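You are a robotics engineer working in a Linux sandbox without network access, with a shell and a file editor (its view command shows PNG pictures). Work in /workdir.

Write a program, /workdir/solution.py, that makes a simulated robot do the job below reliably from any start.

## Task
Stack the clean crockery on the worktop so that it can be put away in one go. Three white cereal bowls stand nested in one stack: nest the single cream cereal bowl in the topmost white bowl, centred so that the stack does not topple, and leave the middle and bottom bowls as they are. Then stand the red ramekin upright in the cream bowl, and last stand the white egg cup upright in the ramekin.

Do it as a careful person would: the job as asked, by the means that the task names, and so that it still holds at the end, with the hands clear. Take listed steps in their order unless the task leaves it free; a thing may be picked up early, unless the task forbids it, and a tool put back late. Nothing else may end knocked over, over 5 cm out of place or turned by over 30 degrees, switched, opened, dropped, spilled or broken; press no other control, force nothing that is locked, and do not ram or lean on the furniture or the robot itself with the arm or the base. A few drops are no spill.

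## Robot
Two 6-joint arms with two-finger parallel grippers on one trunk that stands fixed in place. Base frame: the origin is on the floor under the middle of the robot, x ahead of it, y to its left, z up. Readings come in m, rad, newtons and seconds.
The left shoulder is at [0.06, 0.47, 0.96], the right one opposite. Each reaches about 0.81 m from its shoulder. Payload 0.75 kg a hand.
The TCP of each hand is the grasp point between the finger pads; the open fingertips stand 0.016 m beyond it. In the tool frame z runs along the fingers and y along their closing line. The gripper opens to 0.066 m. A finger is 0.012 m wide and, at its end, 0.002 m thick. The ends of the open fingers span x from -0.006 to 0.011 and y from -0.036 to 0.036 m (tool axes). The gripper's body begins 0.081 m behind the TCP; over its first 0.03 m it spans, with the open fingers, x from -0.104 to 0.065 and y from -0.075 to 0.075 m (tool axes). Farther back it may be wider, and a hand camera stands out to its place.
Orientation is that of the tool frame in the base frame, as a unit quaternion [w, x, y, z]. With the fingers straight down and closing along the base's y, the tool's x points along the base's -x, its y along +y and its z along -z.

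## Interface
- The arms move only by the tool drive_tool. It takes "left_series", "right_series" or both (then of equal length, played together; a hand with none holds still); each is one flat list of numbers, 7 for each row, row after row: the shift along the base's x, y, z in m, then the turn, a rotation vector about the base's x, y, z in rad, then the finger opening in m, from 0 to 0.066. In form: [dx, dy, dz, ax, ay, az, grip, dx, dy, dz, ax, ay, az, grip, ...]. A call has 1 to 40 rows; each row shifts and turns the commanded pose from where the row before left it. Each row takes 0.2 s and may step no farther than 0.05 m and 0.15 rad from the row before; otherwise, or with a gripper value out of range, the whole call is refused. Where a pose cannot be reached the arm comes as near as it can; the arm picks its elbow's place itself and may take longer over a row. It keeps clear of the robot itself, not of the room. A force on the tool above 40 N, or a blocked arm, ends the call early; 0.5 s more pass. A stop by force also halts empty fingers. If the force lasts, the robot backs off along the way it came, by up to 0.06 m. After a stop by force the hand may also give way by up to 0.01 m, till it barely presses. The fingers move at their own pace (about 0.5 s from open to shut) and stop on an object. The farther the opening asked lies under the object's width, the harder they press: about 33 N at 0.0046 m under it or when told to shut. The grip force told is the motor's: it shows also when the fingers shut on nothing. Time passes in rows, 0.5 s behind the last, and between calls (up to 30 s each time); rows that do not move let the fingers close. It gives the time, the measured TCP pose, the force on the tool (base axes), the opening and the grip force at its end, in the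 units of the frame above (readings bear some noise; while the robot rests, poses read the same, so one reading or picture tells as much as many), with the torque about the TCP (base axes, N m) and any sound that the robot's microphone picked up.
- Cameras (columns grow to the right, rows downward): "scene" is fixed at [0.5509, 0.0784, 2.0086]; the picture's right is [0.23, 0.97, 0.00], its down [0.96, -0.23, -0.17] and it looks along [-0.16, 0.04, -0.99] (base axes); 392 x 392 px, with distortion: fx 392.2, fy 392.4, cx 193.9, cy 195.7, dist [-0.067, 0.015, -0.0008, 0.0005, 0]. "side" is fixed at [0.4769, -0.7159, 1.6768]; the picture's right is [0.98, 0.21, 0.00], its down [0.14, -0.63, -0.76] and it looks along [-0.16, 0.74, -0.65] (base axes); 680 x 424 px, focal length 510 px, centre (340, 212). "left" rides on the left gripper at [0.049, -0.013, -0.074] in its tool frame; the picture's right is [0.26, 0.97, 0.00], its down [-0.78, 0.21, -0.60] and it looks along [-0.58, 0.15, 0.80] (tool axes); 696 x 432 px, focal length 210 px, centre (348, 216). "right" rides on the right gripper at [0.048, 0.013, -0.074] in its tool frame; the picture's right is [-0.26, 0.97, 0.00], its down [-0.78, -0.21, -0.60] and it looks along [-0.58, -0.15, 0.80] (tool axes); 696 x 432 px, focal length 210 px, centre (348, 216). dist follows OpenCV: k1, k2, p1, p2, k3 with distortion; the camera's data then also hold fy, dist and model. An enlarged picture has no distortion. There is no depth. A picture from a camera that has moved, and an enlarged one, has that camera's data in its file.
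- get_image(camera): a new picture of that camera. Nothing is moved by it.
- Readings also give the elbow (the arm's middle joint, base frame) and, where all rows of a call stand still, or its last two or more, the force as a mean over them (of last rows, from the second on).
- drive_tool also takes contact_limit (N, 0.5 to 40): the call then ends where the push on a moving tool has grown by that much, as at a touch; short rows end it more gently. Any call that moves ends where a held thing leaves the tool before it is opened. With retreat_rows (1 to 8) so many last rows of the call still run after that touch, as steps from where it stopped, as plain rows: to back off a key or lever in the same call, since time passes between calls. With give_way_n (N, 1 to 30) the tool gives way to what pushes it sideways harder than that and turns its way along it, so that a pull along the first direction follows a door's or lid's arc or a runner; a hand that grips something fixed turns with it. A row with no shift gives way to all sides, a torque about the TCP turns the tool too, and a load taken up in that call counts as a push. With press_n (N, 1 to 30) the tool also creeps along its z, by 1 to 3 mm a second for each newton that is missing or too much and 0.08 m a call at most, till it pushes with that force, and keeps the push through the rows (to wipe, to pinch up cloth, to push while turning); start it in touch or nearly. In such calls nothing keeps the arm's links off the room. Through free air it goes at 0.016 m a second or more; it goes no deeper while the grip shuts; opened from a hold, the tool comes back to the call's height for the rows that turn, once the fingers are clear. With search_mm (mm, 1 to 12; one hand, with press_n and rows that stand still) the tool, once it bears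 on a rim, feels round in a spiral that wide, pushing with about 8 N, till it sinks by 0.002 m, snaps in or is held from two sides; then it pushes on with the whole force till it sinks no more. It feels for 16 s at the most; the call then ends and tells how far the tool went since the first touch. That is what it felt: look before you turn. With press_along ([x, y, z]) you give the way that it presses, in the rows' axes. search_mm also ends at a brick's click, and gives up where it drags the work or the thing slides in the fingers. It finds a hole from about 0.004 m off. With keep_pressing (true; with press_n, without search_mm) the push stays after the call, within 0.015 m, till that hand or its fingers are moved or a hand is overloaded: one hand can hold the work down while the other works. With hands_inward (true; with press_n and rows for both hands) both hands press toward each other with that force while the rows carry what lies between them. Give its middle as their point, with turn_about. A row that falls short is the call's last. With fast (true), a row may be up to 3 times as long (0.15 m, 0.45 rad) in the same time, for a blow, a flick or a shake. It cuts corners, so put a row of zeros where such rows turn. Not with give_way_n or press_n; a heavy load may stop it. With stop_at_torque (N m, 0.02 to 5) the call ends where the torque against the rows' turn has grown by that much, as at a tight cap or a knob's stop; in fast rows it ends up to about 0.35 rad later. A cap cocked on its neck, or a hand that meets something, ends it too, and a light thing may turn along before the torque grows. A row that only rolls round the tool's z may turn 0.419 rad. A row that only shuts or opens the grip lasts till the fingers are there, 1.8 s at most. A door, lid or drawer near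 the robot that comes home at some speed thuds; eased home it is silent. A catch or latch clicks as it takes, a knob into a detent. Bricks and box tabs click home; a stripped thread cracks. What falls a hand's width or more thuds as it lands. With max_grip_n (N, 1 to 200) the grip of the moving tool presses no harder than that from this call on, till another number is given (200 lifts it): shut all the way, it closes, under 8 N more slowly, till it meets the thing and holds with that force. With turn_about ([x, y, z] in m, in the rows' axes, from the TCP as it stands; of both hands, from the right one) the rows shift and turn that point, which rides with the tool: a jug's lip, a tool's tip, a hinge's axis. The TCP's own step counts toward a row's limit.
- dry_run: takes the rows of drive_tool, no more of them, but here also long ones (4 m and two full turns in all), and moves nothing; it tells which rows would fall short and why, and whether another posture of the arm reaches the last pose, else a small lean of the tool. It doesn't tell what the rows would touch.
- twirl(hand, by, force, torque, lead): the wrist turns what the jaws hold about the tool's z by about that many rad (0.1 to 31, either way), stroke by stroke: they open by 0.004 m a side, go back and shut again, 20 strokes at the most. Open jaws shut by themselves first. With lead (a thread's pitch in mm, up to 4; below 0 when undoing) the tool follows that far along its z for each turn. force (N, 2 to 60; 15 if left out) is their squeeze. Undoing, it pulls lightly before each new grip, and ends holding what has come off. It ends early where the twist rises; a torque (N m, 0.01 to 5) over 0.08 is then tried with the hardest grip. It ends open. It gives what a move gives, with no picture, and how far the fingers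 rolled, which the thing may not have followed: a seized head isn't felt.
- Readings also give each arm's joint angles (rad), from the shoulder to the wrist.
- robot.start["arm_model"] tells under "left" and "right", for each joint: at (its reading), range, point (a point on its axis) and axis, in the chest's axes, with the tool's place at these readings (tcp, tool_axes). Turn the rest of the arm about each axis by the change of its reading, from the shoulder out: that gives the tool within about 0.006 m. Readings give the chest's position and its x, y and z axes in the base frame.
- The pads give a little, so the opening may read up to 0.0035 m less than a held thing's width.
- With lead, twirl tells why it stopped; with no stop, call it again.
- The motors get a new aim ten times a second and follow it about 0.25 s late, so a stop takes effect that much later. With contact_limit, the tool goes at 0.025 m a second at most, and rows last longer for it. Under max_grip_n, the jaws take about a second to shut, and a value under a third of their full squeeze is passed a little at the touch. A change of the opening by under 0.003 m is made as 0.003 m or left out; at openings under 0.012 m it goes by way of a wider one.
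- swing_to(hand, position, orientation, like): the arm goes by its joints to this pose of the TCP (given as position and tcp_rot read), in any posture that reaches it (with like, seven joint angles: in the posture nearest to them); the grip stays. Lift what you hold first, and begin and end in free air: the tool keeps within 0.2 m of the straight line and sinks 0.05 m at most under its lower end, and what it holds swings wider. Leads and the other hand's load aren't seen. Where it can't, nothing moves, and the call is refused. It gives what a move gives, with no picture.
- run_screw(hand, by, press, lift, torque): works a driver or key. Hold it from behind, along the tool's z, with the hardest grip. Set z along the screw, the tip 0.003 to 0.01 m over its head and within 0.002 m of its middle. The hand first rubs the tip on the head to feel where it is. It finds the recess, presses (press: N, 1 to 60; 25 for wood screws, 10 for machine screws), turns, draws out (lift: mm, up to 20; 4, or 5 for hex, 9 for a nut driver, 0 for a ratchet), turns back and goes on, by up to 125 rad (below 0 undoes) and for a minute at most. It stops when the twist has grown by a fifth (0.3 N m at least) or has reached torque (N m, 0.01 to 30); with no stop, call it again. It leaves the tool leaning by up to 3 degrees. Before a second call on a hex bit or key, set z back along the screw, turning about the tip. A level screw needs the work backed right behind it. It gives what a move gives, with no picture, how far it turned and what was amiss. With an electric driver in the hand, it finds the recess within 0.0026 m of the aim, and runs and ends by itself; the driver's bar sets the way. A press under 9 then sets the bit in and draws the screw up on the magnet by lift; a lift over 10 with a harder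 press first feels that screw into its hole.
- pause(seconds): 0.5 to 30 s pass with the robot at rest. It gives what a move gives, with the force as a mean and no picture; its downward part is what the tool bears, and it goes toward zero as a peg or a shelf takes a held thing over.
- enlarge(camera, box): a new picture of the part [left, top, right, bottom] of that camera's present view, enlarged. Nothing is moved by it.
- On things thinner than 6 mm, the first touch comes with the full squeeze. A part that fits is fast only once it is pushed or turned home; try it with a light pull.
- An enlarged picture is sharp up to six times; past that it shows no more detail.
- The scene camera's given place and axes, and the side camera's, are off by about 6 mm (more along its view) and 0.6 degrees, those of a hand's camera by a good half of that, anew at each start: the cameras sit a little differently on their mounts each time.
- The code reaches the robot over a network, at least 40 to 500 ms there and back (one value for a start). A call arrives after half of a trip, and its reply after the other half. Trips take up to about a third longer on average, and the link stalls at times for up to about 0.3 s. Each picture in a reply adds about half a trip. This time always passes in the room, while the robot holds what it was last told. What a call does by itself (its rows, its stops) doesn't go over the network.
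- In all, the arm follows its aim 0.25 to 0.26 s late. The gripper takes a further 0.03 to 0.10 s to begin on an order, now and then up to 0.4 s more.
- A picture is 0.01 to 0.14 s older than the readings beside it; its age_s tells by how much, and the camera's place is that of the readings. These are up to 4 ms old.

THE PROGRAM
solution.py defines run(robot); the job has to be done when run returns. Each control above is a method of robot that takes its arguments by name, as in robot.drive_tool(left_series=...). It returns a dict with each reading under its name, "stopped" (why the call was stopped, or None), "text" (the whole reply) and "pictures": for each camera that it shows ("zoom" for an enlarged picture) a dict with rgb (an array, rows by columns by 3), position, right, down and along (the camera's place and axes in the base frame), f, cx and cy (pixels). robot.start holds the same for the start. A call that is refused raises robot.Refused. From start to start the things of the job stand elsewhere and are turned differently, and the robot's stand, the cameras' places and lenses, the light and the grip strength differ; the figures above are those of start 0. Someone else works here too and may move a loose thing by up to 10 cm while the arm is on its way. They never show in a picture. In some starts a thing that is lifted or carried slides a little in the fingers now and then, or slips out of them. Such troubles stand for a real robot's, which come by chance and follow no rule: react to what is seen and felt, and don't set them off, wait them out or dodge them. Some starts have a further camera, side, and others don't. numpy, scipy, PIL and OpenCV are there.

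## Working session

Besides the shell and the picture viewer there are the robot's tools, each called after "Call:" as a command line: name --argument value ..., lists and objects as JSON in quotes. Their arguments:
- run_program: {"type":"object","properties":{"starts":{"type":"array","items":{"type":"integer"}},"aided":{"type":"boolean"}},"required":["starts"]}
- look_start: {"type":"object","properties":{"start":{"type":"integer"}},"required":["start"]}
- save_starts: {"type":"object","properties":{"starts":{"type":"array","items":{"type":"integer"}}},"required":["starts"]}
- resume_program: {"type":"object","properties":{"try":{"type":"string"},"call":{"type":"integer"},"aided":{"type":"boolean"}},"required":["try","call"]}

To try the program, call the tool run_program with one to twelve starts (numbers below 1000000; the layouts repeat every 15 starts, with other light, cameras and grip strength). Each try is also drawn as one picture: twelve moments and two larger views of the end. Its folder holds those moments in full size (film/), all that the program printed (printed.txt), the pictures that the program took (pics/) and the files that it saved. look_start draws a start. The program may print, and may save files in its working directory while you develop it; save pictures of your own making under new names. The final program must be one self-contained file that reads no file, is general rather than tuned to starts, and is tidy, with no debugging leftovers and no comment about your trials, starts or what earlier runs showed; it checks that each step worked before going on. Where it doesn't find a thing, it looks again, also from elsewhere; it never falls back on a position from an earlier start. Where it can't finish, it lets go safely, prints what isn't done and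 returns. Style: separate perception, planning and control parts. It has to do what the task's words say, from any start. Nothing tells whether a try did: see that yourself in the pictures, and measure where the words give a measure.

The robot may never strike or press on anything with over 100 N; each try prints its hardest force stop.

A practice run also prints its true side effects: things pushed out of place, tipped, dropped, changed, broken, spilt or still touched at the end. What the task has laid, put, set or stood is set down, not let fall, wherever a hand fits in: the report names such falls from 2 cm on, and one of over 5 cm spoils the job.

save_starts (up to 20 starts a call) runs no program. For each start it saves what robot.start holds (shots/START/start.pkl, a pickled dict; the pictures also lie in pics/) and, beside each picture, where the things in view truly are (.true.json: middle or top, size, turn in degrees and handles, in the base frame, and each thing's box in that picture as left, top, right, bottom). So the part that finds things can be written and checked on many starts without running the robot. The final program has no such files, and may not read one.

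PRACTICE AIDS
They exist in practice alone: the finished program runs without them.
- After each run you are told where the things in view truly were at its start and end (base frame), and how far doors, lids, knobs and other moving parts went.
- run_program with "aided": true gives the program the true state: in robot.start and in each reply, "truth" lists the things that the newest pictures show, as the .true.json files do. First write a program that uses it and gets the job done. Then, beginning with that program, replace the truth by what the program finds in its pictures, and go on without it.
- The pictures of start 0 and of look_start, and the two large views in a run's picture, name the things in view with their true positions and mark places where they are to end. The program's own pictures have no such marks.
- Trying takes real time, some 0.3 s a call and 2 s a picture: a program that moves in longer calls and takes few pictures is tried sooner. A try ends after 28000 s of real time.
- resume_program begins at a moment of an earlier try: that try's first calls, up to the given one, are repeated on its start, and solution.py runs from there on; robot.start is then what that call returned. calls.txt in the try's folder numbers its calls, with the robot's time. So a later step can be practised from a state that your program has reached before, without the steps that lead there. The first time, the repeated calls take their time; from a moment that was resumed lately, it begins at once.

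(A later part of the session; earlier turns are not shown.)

```bash
cd /workdir; cat src/d_survey.py
```

```text
# ---------------------------------------------------------------- perception: finding things

WORK_AREA = ((0.22, 0.82), (-0.66, 0.54))
LEAST_SUPPORT = {STACK: 0.5, BOWL: 0.65, RAMEKIN: 0.5, EGG_CUP: 0.8}


def stances_of(name, toppled):
    """The poses in which a thing may rest on the worktop, about the base's z axis."""
    stances = [Pose(WORKTOP * UP)]
    if toppled and name in (RAMEKIN, EGG_CUP):
        shape, R = SHAPES[name], spins(1, np.radians(86.5))
        foot = np.array([-shape.height / 2, 0, WORKTOP - (shape.skin(0.004) @ R[2]).min()])
        stances += [Pose(yaw @ foot, yaw @ R) for yaw in spins(2, np.radians(np.arange(0, 360, 15)))]
    return stances


def likely_poses(view, name, stances, area, count):
    """The poses within an area in which a thing's outline best meets a picture's edges."""
    shape, tile, step = SHAPES[name], 0.12, 0.004
    side = np.arange(-tile / 2, tile / 2, step)
    shifts = np.stack(np.meshgrid(side, side, [0.0]), -1).reshape(-1, 3)
    poses, scores = [], []
    for x, y, stance in itertools.product(*(np.arange(low + tile / 2, high, tile) for low, high in area), stances):
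        pose = stance.shifted([x, y, 0])
        local = view.pose.inverse() @ pose
        shown = shifts[view.shows(view.pixels(local.p + shifts @ view.pose.R + shape.height * local.axis))]
        if local.p[2] < 0.08 or not len(shown):
            continue
        outline = outline_of(name, view.pose, {name: pose}, shape.radius / 5)
        outline = outline.where(outline.kinds != ANY_CONTRAST)
        blur = np.clip(np.round(1.6 * step * view.f[0] / local.p[2]) / 2, 1.0, 4.0)
        match = shift_scores(view, local.outward(outline.points), outline.normals @ local.R.T, outline.kinds,
                             shown @ view.pose.R, blur)
        for k in distinct_best(match, shown, shape.radius, 4):
            poses.append(pose.shifted(shown[k]))
            scores.append(match[k])
    return [poses[k] for k in distinct_best(np.array(scores), np.array([pose.p for pose in poses]), shape.radius, count)]


def colours_on(view, pose, radius, height):
    pixels = view.project(pose.outward(circle(radius, height, 48)))
    return view.sample(pixels[view.shows(pixels)][:, None])[:, 0] if view.shows(pixels).any() else np.zeros((1, 3))


def inside_colour(view, name, pose):
    shape = SHAPES[name]
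    return np.median(colours_on(view, pose, 0.75 * shape.radius, shape.height), axis=0)


def warmth(colour):
    return (colour[..., 0] - colour[..., 2]) / (colour[..., 0] + colour[..., 2] + 10)


def redness(colour):
    return (colour[..., 0] - colour[..., 1]) / (colour[..., 0] + 10)


def surroundings(view, name, pose):
    """The colours just outside a thing's silhouette."""
    outline = outline_of(name, view.pose, {name: pose}, SHAPES[name].radius / 5)
    hull = cv2.convexHull(view.project(pose.outward(outline.points)).astype(np.float32))[:, 0]
    margin = 0.014 * view.f[0] / np.linalg.norm(pose.p - view.pose.p)
    pixels = hull + margin * unit(hull - hull.mean(0))
    return view.sample(pixels[:, None])[:, 0]


def fit_resting(view, name, pose, others):
    """Fits a thing that rests on a level surface to a picture. Gives its pose and support."""
    doubts = {CAMERA: doubt(1e-4, 0.01), name: np.r_[0.01, 0.01, 0.002, np.radians([0.2, 0.2, 10])]}
    fitter = Fitter(view, {CAMERA: view.pose, **others, name: pose}, doubts, {CAMERA: view.pose})
    scale = view.f[0] / np.linalg.norm(pose.p - view.pose.p) / 350
    fit = fitter.fit(fitter.beliefs, [name], np.maximum(np.array([3.0, 2.0, 1.0]) * scale, 2))
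    place, yaw = fit.poses[name].p, turn_vector(fit.poses[name].R @ pose.R.T)[2]
    return Pose(np.r_[place[:2], pose.p[2]], spins(2, yaw) @ pose.R), fit.support[name]


def looks_like(view, name, pose):
    """Whether the colours at a fitted place suit the thing: white or cream against the neutral worktop, or a red wall."""
    inside, around = inside_colour(view, name, pose), np.median(surroundings(view, name, pose), axis=0)
    if name == RAMEKIN:
        wall = np.concatenate([colours_on(view, pose, SHAPES[name].radius - 0.001, z) for z in (0.043, 0.03, 0.015)])
        return np.percentile(redness(wall), 95) > redness(inside) + 0.1
    if name == EGG_CUP:
        return abs(warmth(inside) - warmth(around)) < 0.08 and warmth(around) < 0.24
    return inside.mean() > 1.2 * around.mean()


def room_between(name, places, things):
    """How far a thing would be from the nearest of the others, seen from above, at each of these places."""
    gaps = [np.linalg.norm((places - pose.p)[..., :2], axis=-1) - SHAPES[n].radius for n, pose in things.items()]
    return np.min(gaps, axis=0, initial=1.0) - SHAPES[name].radius


def sightings(view, name, stances, known, area=WORK_AREA):
    """The poses, away from the known things, in which a picture shows something like this thing; the best first."""
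    fits = [fit_resting(view, name, pose, known) for pose in likely_poses(view, name, stances, area, 10 if name == EGG_CUP else 4)
            if room_between(name, pose.p, known) > -0.015]
    fits.sort(key=lambda fit: -fit[1])
    return [pose for pose, support in fits if support > LEAST_SUPPORT[name] and looks_like(view, name, pose)]


def find_things(view, names, known, toppled):
    """Finds the named things on the worktop. The white bowls and the cream one are told apart by comparing their colours."""
    found = {}
    for name in sorted(names, key=ORDER.index):
        options = sightings(view, name, stances_of(name, toppled), {**known, **found})
        if name == STACK:
            options = sorted(options[:2], key=lambda pose: warmth(inside_colour(view, name, pose)))
        if options:
            found[name] = options[0]
    if STACK in names:
        warmths = [warmth(inside_colour(view, name, found[name])) for name in (STACK, BOWL) if name in found]
        if len(warmths) < 2 or warmths[1] < warmths[0] + 0.04:
            found = {name: pose for name, pose in found.items() if name not in (STACK, BOWL)}
    return found


def free_spots(view, name, things, area):
    """Places within an area where one of the things could be stood: clear of the others, and bare worktop in the picture."""
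    radius, others = SHAPES[name].radius, {n: pose for n, pose in things.items() if n != name}
    bare = np.median(np.concatenate([surroundings(view, n, pose) for n, pose in things.items()]), axis=0)
    disc = np.concatenate([circle(r, 0.0, 36) for r in np.linspace(0.01, radius + 0.01, 5)])

    def is_bare(place):
        points = place + disc
        colours = view.sample(view.project(points)[:, None])[:, 0]
        odd = (np.abs(np.log((colours + 10) / (bare + 10))).max(1) > 0.45) | (np.abs(warmth(colours) - warmth(bare)) > 0.12)
        return np.mean(odd & (room_between(name, points, things) + radius > 0.025)) < 0.03

    ranges = [np.arange(low + 0.03, high, 0.015) for low, high in area]
    places = np.reshape(list(itertools.product(*ranges, [WORKTOP])), (-1, 3))
    places = np.reshape([place for place in places[room_between(name, places, others) > 0.025] if is_bare(place)], (-1, 3))
    rooms = np.minimum(room_between(name, places, others), 0.06) - 0.1 * np.linalg.norm(places - things[STACK].p, axis=1)
    return [Pose(places[k]) for k in distinct_best(rooms, places, 0.05, 12)]


# ---------------------------------------------------------------- perception: what is known

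SEAT_HEIGHT = {STACK: 3 * NEST_PITCH, BOWL: 0.0155, RAMEKIN: 0.008}
LEEWAY = {BOWL: (0.006, 0.006, np.radians(5)), RAMEKIN: (0.012, 0.007, np.radians(7)), EGG_CUP: (0.017, 0.008, np.radians(10))}
LOOSE, FIRM = 4, 1


class World:
    """The poses of the crockery, as the fixed cameras place it, and which of it stands in the pile."""

    def __init__(self):
        self.things, self.pile, self.spots, self.places_seen = {}, [STACK], [], []

    @property
    def area(self):
        """The ranges of x and y within which things have stood: there the worktop is known to be."""
        return np.array([np.min(self.places_seen, axis=0), np.max(self.places_seen, axis=0)]).T

    def others(self, name):
        return {n: pose for n, pose in self.things.items() if n != name}

    def seat(self):
        """Where the foot of the next thing is to stand."""
        top = self.pile[-1]
        return Pose(self.things[top].outward(SEAT_HEIGHT[top] * UP))

    def is_on_pile(self, name):
        offset = self.things[name].p - self.seat().p
        return np.linalg.norm(offset[:2]) < 0.06 and offset[2] > -0.01

    def is_seated(self, name):
        aside, above, tilt = LEEWAY[name]
        offset = self.things[name].p - self.seat().p
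        return np.linalg.norm(offset[:2]) < aside and abs(offset[2]) < above and self.things[name].tilt < tilt

    def spot_under(self, name, pose):
        """The spot on the worktop under a thing, in a list that is empty if the thing can't be stood there."""
        place = np.r_[pose.p[:2], WORKTOP]
        known = np.allclose(np.clip(place[:2], *self.area.T), place[:2], atol=0.02)
        return [Pose(place)] if known and room_between(name, place, self.others(name)) > 0.004 else []

    def survey(self, view, names, toppled=False):
        """Looks for these things on the worktop. Returns those that it doesn't find."""
        found = find_things(view, names, {name: pose for name, pose in self.things.items() if name not in names}, toppled)
        self.things.update(found)
        self.places_seen += [pose.p[:2] for pose in found.values()]
        return [name for name in names if name not in found]

    def track_pile(self, view):
        """Follows the pile, by its topmost bowl, if it is no longer where it was."""
        name = self.pile[:2][-1]
        was = self.things[name].p
        if fit_resting(view, name, self.things[name], self.others(name))[1] > 0.55:
            return
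        loose = {n: pose for n, pose in self.things.items() if n not in self.pile}
        places = sightings(view, name, [Pose(was * UP)], loose, was[:2, None] + [-0.12, 0.12])
        if places and min(np.linalg.norm(pose.p - was) for pose in places) > 0.03:
            self.things.update({n: self.things[n].shifted(places[0].p - was) for n in self.pile})

    def fitter(self, arm, view, doubts, pivots=None):
        beliefs = {CAMERA: arm.pose @ arm.mount, **self.things}
        if arm.held:
            beliefs[arm.held] = arm.pose @ arm.grip
        doubts = {CAMERA: doubt(0.0003, 0.1), **{name: doubt(0.0003, 0.2) for name in self.things}, **doubts}
        return Fitter(view, beliefs, doubts, {CAMERA: Pose(arm.pose.p), **(pivots or {})}, arm.held)

    def locate(self, arm, view, names, span):
        """Corrects the hand's pose by things in its picture, which may lie up to span from where they are expected."""
        fitter = self.fitter(arm, view, {CAMERA: np.maximum(arm.doubt(), doubt(span / 3, 0, 0))})
        fit = fitter.fit(fitter.beliefs, names, (8, 6, 4, 3))
        for name in names:
            if fit.quality < 0.75:
                fit = max(fit, fitter.fit(fitter.search(name, CAMERA, span).poses, names, (4, 3)), key=lambda f: f.quality)
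        if fit.quality < 0.55:
            return False
        arm.correct(fit.poses[CAMERA] @ arm.mount.inverse())
        return True

    def measure(self, arm, view, name, span):
        """Measures the pose of one thing, by a hand whose own pose is known. It may lie up to span off."""
        fitter = self.fitter(arm, view, {name: doubt(span / 4, 300 * span)})
        fit = fitter.fit(fitter.beliefs, [name], (8, 6, 4, 3))
        if fit.quality < 0.7:
            fit = max(fit, fitter.search(name, name, span), key=lambda f: f.quality)
        if fit.quality < 0.45:
            return False
        self.things[name] = fit.poses[name]
        return True

    def measure_grip(self, arm, view, play):
        """Measures how the held thing sits. It may slide along the fingers and swing between them; else it has little play."""
        name, closing, way = arm.held, arm.pose.R[:, 1], arm.pose.R @ arm.way_out
        pinch = {name: Pose(arm.pose.outward(FINGER_TIP), np.column_stack([np.cross(closing, way), closing, way]))}

        def fitter(slide, droop, swing):
            across = slide if name == EGG_CUP else 0.0
            doubts = np.r_[across + play * 0.0004, play * 0.0004, slide, np.radians([droop, swing, play * 0.4])]
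            return self.fitter(arm, view, {name: doubts}, pinch)

        close = fitter(0.0015, play * 1.0, 2.0)
        fit = close.fit(close.beliefs, [name], (3 + 2 * play, 6, 4, 3))
        if fit.quality < 0.76:
            wide = fitter(0.01, 8.0, 15.0).search_grip()
            fit = wide if wide.quality > max(fit.quality + 0.08, 0.55) else fit
        if fit.quality < 0.45:
            return False
        self.things[name] = fit.poses[name]
        arm.grip = arm.pose.inverse() @ fit.poses[name]
        return True
```

```bash
cd /workdir; cat src/e_plan.py src/f_arm.py
```

```text
# ---------------------------------------------------------------- planning

NEAR, HOVER = 0.04, 0.085
YAWS = spins(2, np.radians(np.arange(0, 360, 10)))
RELAY_COST = 1.5
SKIP = 0.08
CLEAR_SIGHT = 0.2
SLANTS = np.radians([0, 20, -20, 40, -40])


@dataclass(frozen=True)
class Grasp:
    """The tool's pose in a thing's frame, and the way by which the fingers come and go."""
    tool: Pose
    way: np.ndarray
    opening: float
    release: float
    droop: np.ndarray
    cost: float

    def turned(self, R):
        return replace(self, tool=Pose(np.zeros(3), R) @ self.tool, way=R @ self.way, droop=R @ self.droop)

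    def at(self, thing, distance=0.0):
        """The tool's pose on a thing, drawn back by a distance: first along the way, then upward."""
        along = min(distance, NEAR)
        return (thing @ self.tool.shifted(along * self.way)).shifted((distance - along) * UP)

    def loaded(self, tool):
        """A pose of the tool in the thing's frame, as it will be once the thing hangs in the fingers."""
        return nudged(tool, np.r_[0, 0, 0, -self.droop], tool.outward(FINGER_TIP))


def tool_at(tip, closing, pointing):
    R = np.column_stack([np.cross(closing, pointing), closing, pointing])
    return Pose(tip - R @ FINGER_TIP, R)


def rim_grasps(shape, depths, droop):
    """Pinches of the wall, with the fingers skewed along it by various angles. Deep ones hold best."""
    top = np.argmax(shape.line[:, 1])

    def mid_wall(height):
        faces = (shape.line[:top], shape.line[:top:-1])
        return np.array([np.mean([np.interp(height, f[:, 1], f[:, 0]) for f in faces]), 0, height])

    along = np.array([0.0, 1.0, 0.0])
    for depth, sign, skew in itertools.product(depths, (1, -1), np.radians(np.arange(-50, 51, 10))):
        tip = mid_wall(shape.height - depth)
        way = unit(mid_wall(shape.height - 0.004) - tip)
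        tool = tool_at(tip + 0.3 * depth * np.tan(skew) * along, sign * np.cross(along, way),
                       np.sin(skew) * along - np.cos(skew) * way)
        cost = 2.5 * skew ** 2 + 0.1 * (1 / depth - 1 / max(depths))
        yield Grasp(tool, way, 0.034, 0.014, -droop * along, cost)
        yield Grasp(tool, way, 0.018, 0.014, -droop * along, cost + 2)


def cup_grasps(shape, depth):
    """Grasps across the cup, with the fingers leaning by various angles."""
    for lean in np.radians(np.arange(-55, 56, 5)):
        tip = np.array([0.006 * np.sin(lean), 0, shape.height - depth * (0.4 + 0.6 * np.cos(lean))])
        tool = tool_at(tip, np.array([0.0, 1.0, 0.0]), np.array([np.sin(lean), 0, -np.cos(lean)]))
        yield Grasp(tool, UP, OPEN, 0.064, np.zeros(3), 1.2 * lean ** 2)


GRASPS = {
    BOWL: list(rim_grasps(SHAPES[BOWL], [0.021, 0.018, 0.015], np.radians(4.5))),
    RAMEKIN: list(rim_grasps(SHAPES[RAMEKIN], [0.026, 0.022, 0.018, 0.015, 0.012], np.radians(-2))),
    EGG_CUP: list(cup_grasps(SHAPES[EGG_CUP], 0.022)),
}


def grip_depth(name, tool):
    """How far below a thing's rim the fingertips are, for a pose of the tool in its frame."""
    return SHAPES[name].height - tool.outward(FINGER_TIP)[2]


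def clearance(points, things):
    """Distance of each point from the worktop and the things."""
    room = points[..., 2] - WORKTOP
    for name, pose in things.items():
        room = np.minimum(room, SHAPES[name].distance(pose.inward(points)))
    return room


def crowding(room, least, ample):
    """0 with ample room, rising to 4 with the least that will do, infinite below that."""
    share = np.min((room - least) / (ample - least), axis=-1)
    return np.where(share >= 0, 4 * np.maximum(1 - share, 0) ** 2, np.inf)


@functools.cache
def sight_costs(arm, name):
    """For each grasp, how poorly the hand's camera sees the held thing, and the pile under it."""
    shape, view, under = SHAPES[name], arm.field_of_view, ORDER[:ORDER.index(name)][::-1][:2]
    depths = 0.05 + np.cumsum([SEAT_HEIGHT[n] for n in under])
    poses = {name: Pose(np.zeros(3)), **{n: Pose(-depth * UP) for n, depth in zip(under, depths)}}
    costs = []
    for grasp in GRASPS[name]:
        camera = grasp.loaded(grasp.tool) @ arm.mount
        edges = np.concatenate([poses[n].outward(outline_of(n, camera, poses, 0.008).points) for n in under])
        rim, pile = (view.shows(view.pixels(camera.inward(points))) for points in (circle(shape.radius, shape.height, 72), edges))
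        steepness = np.arcsin(unit(camera.p - shape.height * UP)[2]) / np.radians(35)
        flat, partial, hidden = np.maximum(1 - np.array([steepness, rim.mean() / 0.5, pile.sum() / 28]), 0)
        costs.append((1350 * shape.radius ** 2 * (flat ** 2 + 1.5 * partial), 12 * hidden ** 2))
    return np.array(costs)


def round_about(thing, tool):
    """Positions and orientations of the tool at each yaw about a thing's axis."""
    return thing.outward(YAWS @ tool.p), thing.R @ YAWS @ tool.R


def reach_costs(arm, p, R, lifts):
    """The strain of tool poses and of these lifts from them, with the lean that each needs against the lean allowed."""
    p, R = arm.as_read_many(p, R)
    cost = 0.0
    for weight, lift, allowed in [(1.0, 0.0, 0.025)] + [(0.3, *entry) for entry in lifts]:
        lean = arm.kinematics.lean_needed(p + lift, R)
        excess = np.linalg.norm(lean, axis=1) / allowed
        cost += weight * arm.kinematics.strain(p + lift, turn(lean) @ R) + np.where(excess < 2.5, excess ** 2, np.inf)
    return cost


def roll_at(arm, p, R):
    return arm.kinematics.angles(p, R)[..., 5]


def pick_costs(arm, name, grasp, things):
    """The cost of taking a thing by a grasp at each yaw. What lies behind the things is not known to be clear."""
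    thing, others = things[name], {n: pose for n, pose in things.items() if n != name}
    p, R = round_about(thing, grasp.tool)
    back = NEAR * (YAWS @ grasp.way) @ thing.R.T
    cost = reach_costs(arm, p, R, [(back, 0.1), (back + (HOVER - NEAR) * UP, 0.4)])
    cost += 0.05 * np.abs(roll_at(arm, p, R) - roll_at(arm, arm.read.p, arm.read.R))
    able = np.isfinite(cost)
    if able.any():
        skin = hand_skin(grasp.opening)[::2]
        points = p[able, None] + skin @ np.swapaxes(R[able], 1, 2)
        behind = np.maximum(thing.p[0] + SHAPES[name].radius + 0.03 - points[..., 0], points[..., 2] - WORKTOP - 0.1)
        room = np.minimum(clearance(points, others), np.maximum(behind, 0.012))
        rear = np.minimum(FINGER_TIP[2] - skin[:, 2], 0.1)
        cost[able] += crowding(room, 0.002 + 0.08 * rear, 0.015 + 0.2 * rear)
    return cost


def place_costs(arm, tool, release, seat, others):
    """The cost of setting a thing on a seat at each yaw, with the tool at that pose in the thing's frame."""
    p, R = round_about(seat, tool)
    cost = reach_costs(arm, p, R, [(NEAR * UP, 0.15), (HOVER * UP, 0.3)])
    able = np.isfinite(cost)
    if able.any():
        skin = hand_skin(release)
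        rear = FINGER_TIP[2] - skin[:, 2]
        cost[able] += crowding(clearance(p[able, None] + skin @ np.swapaxes(R[able], 1, 2), others), 0.04 * rear, 0.005 + 0.1 * rear)
    return cost


@dataclass(frozen=True)
class Plan:
    cost: float
    arm: object = None
    grasp: Grasp = None
    seat: Pose = None


def on_worktop(seat):
    return seat.p[2] < WORKTOP + 0.01


def plan_transfer(arms, name, things, seat):
    """The cheapest arm and grasp to take a thing from where it is and set it on a seat."""
    others = {n: pose for n, pose in things.items() if n != name}
    weights = [0.5, 0.0] if on_worktop(seat) else [1.0, 1.0]
    options = [(grasp.cost + sight @ weights, arm, grasp) for arm in arms for grasp, sight in zip(GRASPS[name], sight_costs(arm, name))]
    best = Plan(np.inf)
    for cost, arm, grasp in sorted(options, key=lambda option: option[0]):
        if cost >= best.cost:
            break
        picking = pick_costs(arm, name, grasp, things)
        if cost + picking.min() >= best.cost:
            continue
        placing = place_costs(arm, grasp.loaded(grasp.tool), grasp.release, seat, others)
        first, last = (roll_at(arm, *round_about(pose, grasp.tool)) for pose in (things[name], seat))
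        total = cost + picking + np.min(placing + 0.1 * np.abs(first[:, None] - last), axis=1)
        if total.min() < best.cost:
            best = Plan(total.min(), arm, grasp.turned(YAWS[np.argmin(total)]), seat)
    return best


def plan_step(arms, name, things, seat, spots):
    """The transfer of a thing to its seat, or first to a spot on the worktop from which that is much easier."""
    best = plan_transfer(arms, name, things, seat)
    least = best.cost - RELAY_COST
    for spot in spots if least > 2 else []:
        onward = plan_transfer(arms, name, {**things, name: spot}, seat)
        first = plan_transfer(arms, name, things, spot) if onward.cost < least else Plan(np.inf)
        if first.cost + onward.cost < least:
            best, least = first, first.cost + onward.cost
    return best


def plan_placing(arm, seats, others):
    """The pose in which a held thing is best let go: over one of the seats, and as low as the fingers fit."""
    tool, best, least = arm.grip.inverse(), None, np.inf
    for seat, lift in itertools.product(seats, (0.0, 0.004, 0.008, 0.012)):
        raised = seat.shifted(lift * UP)
        costs = (place_costs(arm, tool, arm.grasp.release, raised, others) + 400 * lift + 5 * np.linalg.norm(seat.p - arm.pose.p)
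                 + 0.5 * np.abs(roll_at(arm, *round_about(raised, tool)) - roll_at(arm, arm.read.p, arm.read.R)))
        if costs.min() < least:
            best, least = Pose(raised.p, YAWS[np.argmin(costs)]), costs.min()
    return best


def plan_rise(arm, place, others, area):
    """The pose to which a held thing is carried low before it is raised to its place. If it slipped there, it would stay
    on the worktop, though one that is held by its rim swings and skips toward that side."""
    name, tool, start = arm.held, arm.grip.inverse(), (arm.pose @ arm.grip).p
    skips = SKIP * (YAWS @ tool.outward(FINGER_TIP))[:, :2] / SHAPES[name].radius
    rolls = [roll_at(arm, pose.p, pose.R) for pose in (arm.pose, place @ tool)]
    low, high = area[:, 0] + [0.07, 0.04], area[:, 1]
    best, least = Pose(start), np.inf
    for x, y in sorted(itertools.product(np.arange(-6, 7) * 0.03, repeat=2), key=np.linalg.norm):
        spot = Pose(np.array([start[0] + x, start[1] + y, WORKTOP + NEAR]))
        room = room_between(name, np.linspace(start, spot.p, 8), others)
        if room.min() < min(0.025, room[0] - 0.002) or spot.p[0] > max(start[0], high[0] - SHAPES[name].radius):
            continue
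        falls = spot.p[:2] + np.multiply.outer([0, 1], skips)
        costs = (60 * np.linalg.norm(falls - np.clip(falls, low, high), axis=-1).max(0)
                 + 4 * (np.hypot(x, y) + np.linalg.norm(place.p - spot.p))
                 + 0.3 * np.abs(np.subtract.outer(rolls, roll_at(arm, *round_about(spot, tool)))).T @ [1.0, 1.5])
        if costs.min() < least:
            costs += place_costs(arm, tool, arm.gap, spot, others)
        if costs.min() < least:
            best, least = Pose(spot.p, YAWS[np.argmin(costs)]), costs.min()
    return best if least < np.inf else None


def plan_look(arms, point, distance, slants):
    """An arm and a pose in which its camera sees a point from that far, clear of the fingers, at one of those slants."""
    options = []
    for arm, slant in itertools.product(arms, slants):
        sight = arm.mount.p + distance * spins(1, -CLEAR_SIGHT) @ UP
        R = spins(1, np.pi + CLEAR_SIGHT + slant)
        p, R = round_about(Pose(point), Pose(-R @ sight, R))
        costs = reach_costs(arm, p, R, []) + abs(slant) + 0.5 * np.abs(roll_at(arm, p, R))
        options.append((costs.min(), arm, Pose(p[np.argmin(costs)], R[np.argmin(costs)])))
    cost, arm, pose = min(options, key=lambda option: option[0])
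    return (arm, pose) if cost < np.inf else None


def straight_path(start, goal):
    return [start.towards(goal, share) for share in np.linspace(0, 1, 5)]


def plan_route(arm, goal, skin, things, level):
    """A way of the tool to a goal (as the arm reads it) on which these points of the tool's frame stay clear.
    It crosses at the level or above; without a level it stays as low as it can. The wrist turns evenly on it."""
    start, kinematics = arm.read, arm.kinematics
    first, last = kinematics.angles_at(start), kinematics.angles_at(goal)
    top = max(start.p[2], goal.p[2], level or 0)
    courses = [[(0.0, height), (1.0, height)] for height in top + np.array([0, 0.025, 0.05, 0.09, 0.14])]
    if level is None:
        courses = [[]] + [[(share if goal.p[2] > start.p[2] else 1 - share, top)] for share in (0.8, 0.6, 0.4, 0.2)] + courses
    best, least = None, np.inf
    for course in courses:
        corners, path = [(0.0, start.p[2])] + course + [(1.0, goal.p[2])], [start]
        for a, b in zip(corners, corners[1:]):
            for share, height in np.linspace(a, b, 2 + int(30 * (b[0] - a[0]) + 100 * abs(b[1] - a[1])))[1:]:
                place = np.r_[(start.p + share * (goal.p - start.p))[:2], height]
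                path.append(kinematics.within_reach(Pose(place, kinematics.pose(first + share * (last - first)).R)))
        room = clearance(np.array([arm.as_true(pose).outward(skin) for pose in path]), things).min(1)
        gone = np.r_[0, np.cumsum([np.linalg.norm(b.p - a.p) for a, b in zip(path, path[1:])])]
        need = np.minimum(0.035, np.minimum(room[0] + 0.2 * gone, room[-1] + 0.2 * (gone[-1] - gone)))
        lack = np.max(need - room)
        if lack < least - 0.002:
            best, least = path, lack
        if lack < 0.006:
            break
    return best


def paced(path, step, swing):
    """The poses of a path row by row, easing in and out, with at most that step (m) and swing (rad) a row."""
    spans = [max(np.linalg.norm(b.p - a.p) / step, np.linalg.norm(turn_vector(b.R @ a.R.T)) / swing, 1e-6)
             for a, b in zip(path, path[1:])]
    gone = np.r_[0, np.cumsum(spans)]
    count = int(np.ceil(gone[-1])) + (2 if gone[-1] > 1.5 else 0)
    speeds = np.minimum(np.minimum(np.arange(1, count + 1), np.arange(count, 0, -1)), 2.5)
    while gone[-1] * speeds.max() / speeds.sum() > 1.05:
        speeds = np.insert(speeds, len(speeds) // 2, 2.5)
    places = np.interp(np.cumsum(speeds) / speeds.sum() * gone[-1], gone, np.arange(len(path)))
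    index = np.minimum(places.astype(int), len(path) - 2)
    return [path[0]] + [path[i].towards(path[i + 1], place - i) for i, place in zip(index, places)]


# ---------------------------------------------------------------- control: one arm

class Setback(Exception):
    """A step did not work out."""
    weight = 1


class Arm:
    """An arm: its readings, what its camera has shown of their error, what it holds, and its moves."""
    BRISK, CAREFUL, SLOW = (0.04, 0.13), (0.022, 0.09), (0.007, 0.04)
    SLACK = np.radians([0.08, 0.8, 0.3, 0.05, 0.12, 0.03])
    NEGLIGIBLE = np.radians([0.05, 0.12, 0.2, 0.3, 0.3, 0.4])
    SAG = 0.07

    def __init__(self, robot, side):
        self.robot, self.side, self.kinematics = robot, side, Kinematics(side)
        self.note(robot.start)
        self.opening, self.command, self.last_sense = OPEN, self.read, np.zeros(6)
        self.field_of_view = View(robot.start["pictures"][side])
        self.given_mount = self.mount = self.read.inverse() @ self.field_of_view.pose
        self.field_of_view.hide_fingers(self.mount, 0.004)
        self.offset, self.twist, self.checked_at = np.zeros(3), np.eye(3), None
        self.held, self.grip, self.grasp, self.way_out = None, None, None, None

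    def note(self, reply):
        w, x, y, z = reply[self.side + "_tcp_rot"]
        self.read = Pose(np.array(reply[self.side + "_position"], float), Rotation.from_quat([x, y, z, w]).as_matrix())
        self.gap = reply[self.side + "_finger_gap"]

    def heading(self, p):
        ray = p - self.kinematics.shoulder
        return spins(2, np.arctan2(ray[..., 1], ray[..., 0]))

    def error_turn(self, p):
        """The hand's turn against its reading. It swings round the shoulder with the arm."""
        return self.heading(p) @ self.twist @ np.swapaxes(self.heading(p), -1, -2)

    def as_true(self, read):
        return Pose(read.p + self.offset, self.error_turn(read.p) @ read.R)

    def as_read_many(self, p, R):
        return p - self.offset, np.swapaxes(self.error_turn(p), -1, -2) @ R

    def as_read(self, pose):
        return self.kinematics.within_reach(Pose(*self.as_read_many(pose.p, pose.R)))

    @property
    def pose(self):
        return self.as_true(self.read)

    def correct(self, tool):
        """Takes over the pose of the tool as a picture showed it."""
        self.offset = tool.p - self.read.p
        self.twist = self.heading(self.read.p).T @ tool.R @ self.read.R.T @ self.heading(self.read.p)
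        self.checked_at = self.read

    def doubt(self):
        """How far the tool may have strayed from its corrected reading since the last picture."""
        if self.checked_at is None:
            return doubt(0.015, 4.0, 0.005)
        gone = np.linalg.norm(self.read.p - self.checked_at.p)
        turned = np.linalg.norm(turn_vector(self.read.R @ self.checked_at.R.T))
        return doubt(0.0015 + 0.06 * gone + 0.003 * turned, min(0.7 + 8 * gone + 1.5 * turned, 3.0),
                     min(0.001 + 0.015 * gone + 0.002 * turned, 0.005))

    def picture(self):
        view = View(self.robot.get_image(camera=self.side)["pictures"][self.side])
        self.read = view.pose @ self.given_mount.inverse()
        return view

    def look(self):
        view = self.picture()
        view.hide_fingers(self.mount, self.gap)
        return view

    def calibrate(self):
        """Finds where the camera sits on the hand, from the fingers in its picture; if need be at other gaps too."""
        shots = [(View(self.robot.start["pictures"][self.side]), self.gap)]
        self.mount, match = calibrate_mount(shots, self.given_mount)
        for opening in (0.04, 0.02):
            if match < 0.8:
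                self.set_fingers(opening)
                shots.append((self.picture(), self.gap))
                self.mount, match = calibrate_mount(shots, self.given_mount)

    def drive(self, commands):
        """Leads the commanded pose through these poses."""
        rows = []
        for command in commands:
            change = change_between(command, self.command, np.zeros(3))
            parts = int(max(np.linalg.norm(change[:3]) / 0.049, np.linalg.norm(change[3:]) / 0.148)) + 1
            rows += [[*change / parts, self.opening]] * parts
            self.command = command
        for first in range(0, len(rows), 40):
            reply = self.robot.drive_tool(**{self.side + "_series": np.ravel(rows[first:first + 40]).tolist()})
            self.note(reply)
            if reply["stopped"] or any("out of reach" in key for key in reply):
                self.command, self.last_sense = self.read, np.zeros(6)
            if reply["stopped"]:
                raise Setback(f"the {self.side} arm {reply['stopped']}")

    def sag(self, angles):
        """How far the joints yield to the arm's weight."""
        upper, fore = self.kinematics.UPPER_ARM * np.sin(angles[1]), self.kinematics.FOREARM * np.sin(angles[1] + angles[2])
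        return self.SAG * np.array([0, upper + fore, fore, 0, 0, 0])

    def follow(self, path, pace):
        """Follows a path from the present reading. The command allows for the sag, and for the slack of a joint that reverses."""
        angles = [self.kinematics.angles_at(pose) for pose in paced(path, *pace)]
        lead = self.kinematics.angles_at(self.command) - angles[0] + self.sag(angles[0])
        reached, commands = angles[0], []
        for present, coming in zip(angles, angles[1:] + angles[-1:]):
            turning = np.abs(coming - reached) > self.NEGLIGIBLE
            sense = np.where(turning, np.sign(coming - reached), self.last_sense)
            lead, self.last_sense = lead + (sense - self.last_sense) * self.SLACK, sense
            commands.append(self.kinematics.pose(present + lead - self.sag(present)))
            reached = np.where(turning, coming, reached)
        self.drive(commands + commands[-1:])

    def settle(self, target, tolerance):
        """Makes up for what the soft joints leave undone of a move."""
        for _ in range(4):
            error = change_between(target, self.read, np.zeros(3))
            if np.linalg.norm(error[:3]) < tolerance and np.linalg.norm(error[3:]) < 0.012 + 6 * tolerance:
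                break
            self.follow(straight_path(self.read, target), self.SLOW)

    def move(self, goal, pace, tolerance):
        target = self.as_read(goal)
        self.follow(straight_path(self.read, target), pace)
        self.settle(target, tolerance)

    def travel(self, goal, things, level=None):
        """Goes to a pose by a way clear of the things."""
        skin = hand_skin(max(self.gap, self.opening))[::3]
        if self.held:
            skin = np.r_[skin, self.grip.outward(SHAPES[self.held].skin(0.02))]
        target = self.as_read(goal)
        path = plan_route(self, target, skin, {n: pose for n, pose in things.items() if n != self.held}, level)
        self.follow(path, self.CAREFUL if self.held else self.BRISK)
        self.settle(target, 0.008)

    def set_fingers(self, opening):
        self.opening = opening
        self.drive([self.command] * 3)

    def has_hold(self):
        return self.held is not None and self.gap > 0.001

    def let_go(self):
        """Opens the fingers a little, and draws them back by the way they came."""
        if self.opening < self.grasp.release:
            self.set_fingers(self.grasp.release)
        way, self.held, self.way_out = self.way_out, None, None
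        self.move(self.pose.shifted(NEAR * self.pose.R @ way), self.SLOW, 0.01)
```

```bash
cd /workdir; cat src/g_job.py; cat dev/suffix.py dev/hook1.py
```

```text
# ---------------------------------------------------------------- control: the job

class Lost(Setback):
    """A thing can't be found."""
    weight = 4


class Job:
    PATIENCE = 16
    CROSSING_LEVEL = 1.13
    DESCENT = ((HOVER, 0.008), (0.05, 0.005), (0.022, 0.003), (0.008, 0.0025), (0.001, 0.003))
    LOOKOUTS = [(0.55, -0.3), (0.55, 0.0), (0.55, 0.25), (0.35, 0.2), (0.35, -0.1), (0.35, -0.4), (0.68, -0.35), (0.68, -0.1)]

    def __init__(self, robot):
        self.robot, self.world, self.regrasped = robot, World(), []
        self.arms = [Arm(robot, side) for side in ("left", "right")]

    def do(self):
        """Adds one thing after another to the pile. After a setback it clears the hands and looks afresh."""
        spent = sum(self.attempt(arm.calibrate) for arm in self.arms)
        while self.world.pile != ORDER and spent < self.PATIENCE:
            spent += self.attempt(self.advance) or 1
        clear = any(self.attempt(self.clear_hands) == 0 for _ in range(3))
        undone = [f"the {name} is not on the pile" for name in ORDER[len(self.world.pile):]]
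        undone += [] if clear else ["the hands are not clear"]
        print("Not done: " + "; ".join(undone) + "." if undone else "Done: all is stacked.")

    def attempt(self, step):
        """Runs a step. Returns the weight of its setback, or 0."""
        try:
            step()
        except (Setback, self.robot.Refused) as setback:
            print("Setback:", setback)
            return getattr(setback, "weight", 1)
        return 0

    def advance(self):
        world, name = self.world, ORDER[len(self.world.pile)]
        self.clear_hands()
        self.take_stock(name)
        if not world.is_seated(name):
            plan = plan_step(self.arms, name, world.things, world.seat(), world.spots)
            if plan.arm is None:
                raise Lost(f"no hand can take the {name} where it is")
            arm = plan.arm
            self.rest([other for other in self.arms if other is not arm])
            self.pick(self.approach(plan, name), name)
            if on_worktop(plan.seat):
                return self.set_aside(arm, [plan.seat])
            self.carry_low(arm)
            self.set_on_pile(arm)
            self.check_placing(arm, name)
        world.pile.append(name)

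    def rest(self, arms, bearing=0.3):
        for arm in arms:
            goal = arm.as_true(arm.kinematics.rest_pose(bearing))
            if np.linalg.norm(goal.p - arm.pose.p) > 0.02:
                arm.travel(goal, self.world.things, self.CROSSING_LEVEL)

    def clear_hands(self):
        """Stands what a hand still holds on the worktop, and takes both arms out of the way."""
        for arm in self.arms:
            if arm.has_hold():
                self.world.measure_grip(arm, arm.look(), LOOSE)
                self.set_aside(arm, self.world.spots + self.world.spot_under(arm.held, arm.pose @ arm.grip))
            elif arm.way_out is not None:
                arm.let_go()
        self.rest(self.arms)

    # ------------------------------------------------------------ looking

    def fixed_view(self, camera):
        return View(self.robot.get_image(camera=camera)["pictures"][camera])

    def hand_view(self, arm, pose):
        """A picture from a hand brought to a pose, with the camera's place corrected by the pile if that shows."""
        self.rest([other for other in self.arms if other is not arm])
        arm.opening = OPEN
        arm.travel(pose, self.world.things, self.CROSSING_LEVEL)
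        view = arm.look()
        located = STACK in self.world.things and self.world.locate(arm, view, self.world.pile[-2:], 0.04)
        view.pose = arm.pose @ arm.mount
        return view, located

    def take_stock(self, name):
        """Looks where the loose things and the pile are."""
        world, overview = self.world, self.fixed_view("scene")
        world.things.pop(name, None)
        missing = world.survey(overview, [n for n in ORDER if n not in world.pile or n not in world.things])
        if STACK not in missing:
            world.track_pile(overview)
        if name in missing:
            self.search(name, missing)
        world.spots = free_spots(overview, name, world.things, world.area) + world.spot_under(name, world.things[name])

    def search(self, name, missing):
        """Looks again for a thing: with the arms farther out of the way, in the pile, and with the hands' cameras."""
        world = self.world
        self.rest(self.arms, 0.9)
        for camera in sorted({"scene", "side"} & set(self.robot.start["pictures"])):
            missing = world.survey(self.fixed_view(camera), missing)
            if name not in missing:
                return
        if STACK not in missing and self.look_into_pile(name):
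            return
        for look in filter(None, (plan_look(self.arms, np.r_[place, WORKTOP], 0.38, SLANTS) for place in self.LOOKOUTS)):
            missing = world.survey(self.hand_view(*look)[0], missing, toppled=True)
            if name not in missing:
                return
        raise Lost(f"the {name} can't be found")

    def look_into_pile(self, name):
        world = self.world
        for look in filter(None, (plan_look(self.arms, world.seat().p, 0.3, [slant]) for slant in (0.55, -0.55))):
            world.things[name] = world.seat()
            view, located = self.hand_view(*look)
            if located and world.measure(look[0], view, name, 0.02) and world.is_on_pile(name):
                return True
            del world.things[name]
        return False

    def find(self, arm, names, span):
        if not self.world.locate(arm, arm.look(), names, span):
            raise Setback(f"the {names[-1]} is not where it was")

    # ------------------------------------------------------------ taking

    def approach(self, plan, name):
        """Brings the hand over a thing, and settles on the grasp once the hand's camera has seen it."""
        arm, things = plan.arm, self.world.things
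        for _ in range(3):
            arm.opening = plan.grasp.opening
            arm.travel(plan.grasp.at(things[name], HOVER), things, self.CROSSING_LEVEL)
            self.find(arm, [name], 0.045)
            opening, plan = plan.grasp.opening, plan_transfer([arm], name, things, plan.seat)
            if plan.arm is None:
                raise Setback(f"the {arm.side} hand can't take the {name}")
            error = change_between(plan.grasp.at(things[name], HOVER), arm.pose, np.zeros(3))
            if np.linalg.norm(error[:3]) < 0.03 and np.linalg.norm(error[3:]) < 0.4 and plan.grasp.opening == opening:
                break
        return plan

    def pick(self, plan, name):
        arm, grasp, thing = plan.arm, plan.grasp, self.world.things[name]
        arm.grasp, arm.way_out, arm.opening = grasp, grasp.tool.R.T @ grasp.way, grasp.opening
        for distance, pace, tolerance in ((NEAR, arm.CAREFUL, 0.003), (0.0, arm.SLOW, 0.0025)):
            for _ in range(4):
                arm.move(grasp.at(thing, distance), pace, 0.7 * tolerance)
                self.find(arm, [name], 0.015)
                miss = np.linalg.norm(grasp.at(thing, distance).p - arm.pose.p)
                if miss < tolerance:
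                    break
            if miss > 2.5 * tolerance:
                raise Setback(f"the fingers don't get to the {name}")
        arm.held, arm.grip = name, arm.pose.inverse() @ thing
        arm.set_fingers(0.0)
        self.check_hold(arm, LOOSE)
        arm.move(arm.pose.shifted(NEAR * UP), arm.SLOW, 0.01)
        arm.grip = grasp.loaded(arm.grip.inverse()).inverse()
        self.check_hold(arm, LOOSE)

    def check_hold(self, arm, play=FIRM):
        """Measures how the held thing sits. Returns the picture."""
        if not arm.has_hold():
            raise Setback(f"the {arm.held} is not in the hand")
        view = arm.look()
        if not self.world.measure_grip(arm, view, play):
            raise Setback(f"the {arm.held} doesn't sit in the hand as it should")
        return view

    # ------------------------------------------------------------ carrying and setting down

    def placing(self, arm, seats):
        place = plan_placing(arm, seats, self.world.others(arm.held))
        if place is None:
            raise Setback(f"the {arm.held} can't be set down as it is held")
        return place

    def carry_low(self, arm):
        """Takes the held thing away from the worktop's edges. If it has slid far down the fingers, it is to be taken anew."""
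        world, name = self.world, arm.held
        if world.is_on_pile(name):
            return
        spot = plan_rise(arm, self.placing(arm, [world.seat()]), world.others(name), world.area)
        if spot is not None:
            arm.travel(spot @ arm.grip.inverse(), world.things)
            self.check_hold(arm)
        safe_depth = min(0.016, grip_depth(name, arm.grasp.tool) - 0.005)
        if grip_depth(name, arm.grip.inverse()) < safe_depth and self.regrasped.count(name) < 2:
            self.regrasped.append(name)
            raise Setback(f"the {name} has slid down the fingers")

    def set_on_pile(self, arm):
        """Carries the held thing over the pile and lowers it step by step, with a look at both after each."""
        world, below = self.world, self.world.pile[-2:]

        def goal(height):
            return place.shifted(height * UP) @ arm.grip.inverse()

        place = self.placing(arm, [world.seat()])
        arm.travel(goal(HOVER), world.things)
        if not world.locate(arm, self.check_hold(arm), below, 0.04):
            raise Setback("the pile is not where it was")
        place = self.placing(arm, [world.seat()])
        for height, tolerance in self.DESCENT:
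            for _ in range(4):
                if np.linalg.norm(goal(height).p - arm.pose.p) < tolerance:
                    break
                arm.move(goal(height), arm.SLOW, 0.7 * tolerance)
                if not world.locate(arm, self.check_hold(arm), below, 0.012) and height > 0.03:
                    raise Setback("the pile is not where it was")
        world.things[arm.held] = arm.pose @ arm.grip
        arm.let_go()

    def set_aside(self, arm, spots):
        """Stands the held thing on the worktop."""
        place = self.placing(arm, spots)
        arm.travel(place.shifted(0.03 * UP) @ arm.grip.inverse(), self.world.things)
        for height, tolerance in ((0.012, 0.003), (-0.004, np.inf)):
            self.world.measure_grip(arm, arm.look(), FIRM)
            arm.move(place.shifted(height * UP) @ arm.grip.inverse(), arm.SLOW, tolerance)
        self.world.things[arm.held] = place
        arm.let_go()

    def check_placing(self, arm, name):
        """Looks, from two heights, whether the thing stands in the pile as it should."""
        world = self.world
        for lift in (0.0, HOVER - NEAR):
            if lift:
                arm.move(arm.pose.shifted(lift * UP), arm.CAREFUL, 0.01)
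            view = arm.look()
            seen = world.locate(arm, view, world.pile[-2:], 0.012) and world.measure(arm, view, name, 0.012)
        if not (seen and world.is_seated(name)):
            raise Setback(f"the {name} doesn't stand in the pile as it should")


def run(robot):
    Job(robot).do()


# ======== development logging
import pickle as _pickle, time as _time, traceback as _tb
np.set_printoptions(precision=1, suppress=True, linewidth=220)
_D = dict(n=0, ims=[], truth=[], t=0.0, fits=[], log=[], cases=[], moves=[])
def _log(*a): _D['log'].append(' '.join(str(x) for x in a))
class _Rec:
    def __init__(s, robot): s.r = robot; s.log = [('start', {}, dict(robot.start))]; s.start = robot.start; s.Refused = robot.Refused
    def __getattr__(s, n):
        def f(**k):
            r = getattr(s.r, n)(**k); q = dict(r)
            if q.get('pictures'):
                q['pictures'] = {c: {**p, 'rgb': cv2.imencode('.png', np.asarray(p['rgb']))[1]} for c, p in q['pictures'].items()}
                _D['truth'] = r.get('truth', []); _D['n'] += 1
            _D['t'] = r.get('time', _D['t']); _D['call'] = len(s.log)
            s.log.append((n, k, q))
            if n == 'drive_tool':
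                h = 'left' if 'left_series' in k else 'right'; rows = np.reshape(k[h + '_series'], (-1, 7))
                _log(f"   #{len(s.log)-1} t{_D['t']:.0f} {h[0]} rows {len(rows)} d", rows[:, :3].sum(0) * 1e3, np.degrees(rows[:, 3:6].sum(0)), 'g%.0f' % (rows[-1, 6] * 1e3), '->', np.array(r[h + '_position']) * 1e3,
                     'gap %.1f f %.0f' % (r[h + '_finger_gap'] * 1e3, r[h + '_finger_force']), 'F', np.round(r[h + '_ft_force']), r['stopped'] or '', [x + ':' + str(r[x]) for x in r if 'reach' in x or 'sound' in x or 'heard' in x] or '')
            return r
        return f
def _truth(name):
    for t in _D['truth']:
        if 'foot_top_z' in t and t['name'] == {BOWL: 'cereal bowl'}.get(name, name): return t
def _tr(name):
    t = _truth(name)
    return '' if not t else f"TRUE {np.array(t['centre'])*1e3} tilt {t['tilt']}"
def _draw(F, fit, names, text):
    v = np.clip(F.view.rgb[:, :, ::-1], 0, 255).astype(np.uint8).copy()
    cs, _ = cv2.findContours(F.view.hidden, cv2.RETR_LIST, cv2.CHAIN_APPROX_NONE); cv2.drawContours(v, cs, -1, (255, 128, 0), 1)
    for n in names:
        o = F.outline(fit.poses, n, 6.0); u = F.view.pixels(F.in_camera(fit.poses, n).outward(o.points)); k = F.view.shows(u)
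        for p, kk in zip(u[k], o.kinds[k]): cv2.circle(v, tuple((p * 16).astype(int)), 16, [(0, 255, 0), (255, 255, 0), (255, 0, 255)][kk], -1, cv2.LINE_AA, 4)
    cv2.putText(v, text, (5, 425), 0, 0.6, (0, 255, 255), 2)
    return v
def _patch(cls, name):
    def deco(f):
        old = getattr(cls, name)
        setattr(cls, name, lambda *a, **k: f(old, *a, **k))
    return deco
@_patch(Fitter, 'judge')
def _(old, s, poses, names):
    fit = old(s, poses, names); _D['fits'].append((s, fit, list(names))); return fit
def _save(tag, names):
    c = [x for x in _D['fits'] if list(x[2]) == list(names)]
    if c:
        b = max(c, key=lambda x: x[1].quality)
        s = ' '.join(f'{n[:5]} {b[1].support[n]:.2f}/{b[1].seen[n]:.0f}' for n in b[2])
        cv2.imwrite(f"f{_D['n']:03d}_{tag}.jpg", _draw(*b, f"{_D['n']} {tag} {s}"), [1, 88])
        return s + f" fits {len(_D['fits'])}"
def _case(kind, s, arm, a):
    st = {k: ((v.p, v.R) if isinstance(v, Pose) else v) for k, v in vars(arm).items() if k in ('side', 'read', 'gap', 'mount', 'offset', 'twist', 'checked_at', 'held', 'grip', 'way_out')}
    _D['cases'].append((kind, _D['n'], _D['call'], st, {n: (p.p, p.R) for n, p in s.things.items()}, list(s.pile), [list(x) if isinstance(x, list) else x for x in a]))
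@_patch(Arm, 'follow')
def _(old, s, path, pace):
    K = s.kinematics; a = K.angles_at(path[0]); b = K.angles_at(path[-1]); s0 = s.last_sense
    old(s, path, pace)
    _D['moves'].append((s.side, s.held, a, b, K.angles_at(s.read), s0, s.last_sense, K.angles_at(s.command), path[-1].p - path[0].p, s.read.p - path[-1].p))
    _D['log'][-1] = _D['log'][-1].split(' d ')[0] + f" want {(path[-1].p - path[0].p) * 1e3} miss {(s.read.p - path[-1].p) * 1e3} " + _D['log'][-1].split('->')[1]
@_patch(World, 'locate')
def _(old, s, arm, view, names, span):
    _case('locate', s, arm, (names, span))
    _D['fits'] = []; was = arm.offset; ok = old(s, arm, view, names, span)
    _log(f"P{_D['n']} locate", ok, _save('loc', names), 'offset', arm.offset * 1e3, 'change', (arm.offset - was) * 1e3, 'twist', np.degrees(turn_vector(arm.twist)), '' if ok else _tr(names[-1]))
    return ok
@_patch(World, 'measure')
def _(old, s, arm, view, name, span):
    _case('measure', s, arm, (name, span))
    _D['fits'] = []; ok = old(s, arm, view, name, span); p = s.things[name]
    _log(f"P{_D['n']} measure", ok, _save('meas', [name]), 'centre', p.outward(SHAPES[name].height / 2 * UP) * 1e3, 'tilt %.1f' % np.degrees(p.tilt), f"off seat {(p.p - s.seat().p) * 1e3}", _tr(name))
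    return ok
@_patch(World, 'measure_grip')
def _(old, s, arm, view, play):
    _case('grip', s, arm, (play,))
    _D['fits'] = []; name = arm.held; was = arm.grip; ok = old(s, arm, view, play); p = s.things[name]
    c = change_between(arm.grip, was, was.inward(FINGER_TIP)); x = f"slid {c[:3] * 1e3} {np.degrees(c[3:])} depth {(SHAPES[name].height - arm.grip.inward(FINGER_TIP)[2]) * 1e3:.1f}"
    if np.linalg.norm(c[:3]) > 0.004 or np.linalg.norm(c[3:]) > 0.1: _print(f"t{_D['t']:.0f} {x}")
    _log(f"P{_D['n']} grip", ok, _save('meas', [name]), 'centre', p.outward(SHAPES[name].height / 2 * UP) * 1e3, 'tilt %.1f' % np.degrees(p.tilt), x, _tr(name))
    return ok
@_patch(World, 'survey')
def _(old, s, view, names, toppled=False):
    _D['cases'].append(('survey', _D['n'], _D['call'], (view.pose.p, view.pose.R, view.hidden.copy()), {n: (p.p, p.R) for n, p in s.things.items()}, list(s.pile), [list(names), toppled]))
    r = old(s, view, names, toppled)
    _log(f"P{_D['n']} survey missing", r, {n[:5]: (s.things[n].outward(SHAPES[n].height / 2 * UP) * 1e3).round()[:2].tolist() + [round(np.degrees(s.things[n].tilt))] for n in names if n not in r}, [_tr(n) for n in names if n != STACK])
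    if r: _print(f"t{_D['t']:.0f} missing", [(n, _tr(n)) for n in r])
    return r
@_patch(World, 'track_pile')
def _(old, s, view):
    was = s.things[STACK].p; old(s, view)
    if np.any(was != s.things[STACK].p): print('pile moved', (s.things[STACK].p - was) * 1e3)
@_patch(Job, 'pick')
def _(old, s, plan, name, *a, **k):
    g = plan.grasp
    print(f"t{_D['t']:.0f} PICK {name} {plan.arm.side} cost {plan.cost:.1f} depth {(SHAPES[name].height - g.tool.outward(FINGER_TIP)[2]) * 1e3:.0f} skew {np.degrees(np.arcsin(-g.tool.R[:, 0] @ g.way)):.0f}" + (' RELAY' if plan.seat.p[2] < 0.92 else ''))
    return old(s, plan, name, *a, **k)
_run, _print = run, print
def print(*a):
    _print(*[str(x)[:100] if isinstance(x, Exception) else x for x in a]); _log('>>', *a)
def run(robot):
    rec = _Rec(robot); t0 = _time.process_time()
    try:
        _run(rec)
    except Exception:
        print(_tb.format_exc())
    print(f"end t{_D['t']:.0f} calls {len(rec.log)} pictures {_D['n']} cpu {_time.process_time() - t0:.0f}")
    _pickle.dump((_D['cases'], _D['moves']), open('cases.pkl', 'wb')); _pickle.dump(rec.log, open('log.pkl', 'wb')); open('dev.txt', 'w').write('\n'.join(_D['log']) + '\n')

def _topple(job, name):
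    w = job.world; job.clear_hands(); job.take_stock(name); arm = job.arms[1]
    plan = plan_transfer([arm], name, w.things, w.things[name]); job.pick(job.approach(plan, name), name)
    spot = max(w.spots, key=lambda s: room_between(name, s.p, w.others(name)) - 1.0 * np.linalg.norm(s.p[:2] - [0.47, -0.3]))
    best = None
    for st in stances_of(name, True)[1:]:
        st = Pose(st.p, st.R).shifted(spot.p * [1, 1, 0]); R = turn_onto(st.axis, unit(st.axis + 0.45 * UP)) @ st.R
        st = Pose(st.p + 0.002 * UP, R); c = place_costs(arm, arm.grip.inverse(), 0.06 if name == EGG_CUP else 0.03, st, w.others(name))
        c = c + 0.3 * np.abs(roll_at(arm, *round_about(st, arm.grip.inverse())) - roll_at(arm, arm.read.p, arm.read.R))
        if best is None or c.min() < best[0]: best = (c.min(), Pose(st.p, st.R @ YAWS[np.argmin(c)]))
    print('topple', name, '%.1f' % best[0])
    arm.travel(best[1].shifted(0.03 * UP) @ arm.grip.inverse(), w.things)
    arm.move(best[1] @ arm.grip.inverse(), arm.SLOW, 0.003)
    arm.set_fingers(0.066 if name == EGG_CUP else 0.03); arm.let_go(); arm.move(arm.pose.shifted(0.05 * UP), arm.CAREFUL, 0.01)
_TOPPLE = [EGG_CUP]; _OFF = {BOWL: 0.010}
@_patch(Job, 'advance')
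def _(old, s):
    while _TOPPLE:
        _topple(s, _TOPPLE[0]); _TOPPLE.pop(0)
    return old(s)
@_patch(Job, 'set_on_pile')
def _(old, s, arm):
    off = _OFF.pop(arm.held, None)
    if off is None: return old(s, arm)
    w = s.world; w.seat = lambda: World.seat(w).shifted(np.array([0, off, 0.6 * off]))
    try: old(s, arm)
    finally: del w.seat
```

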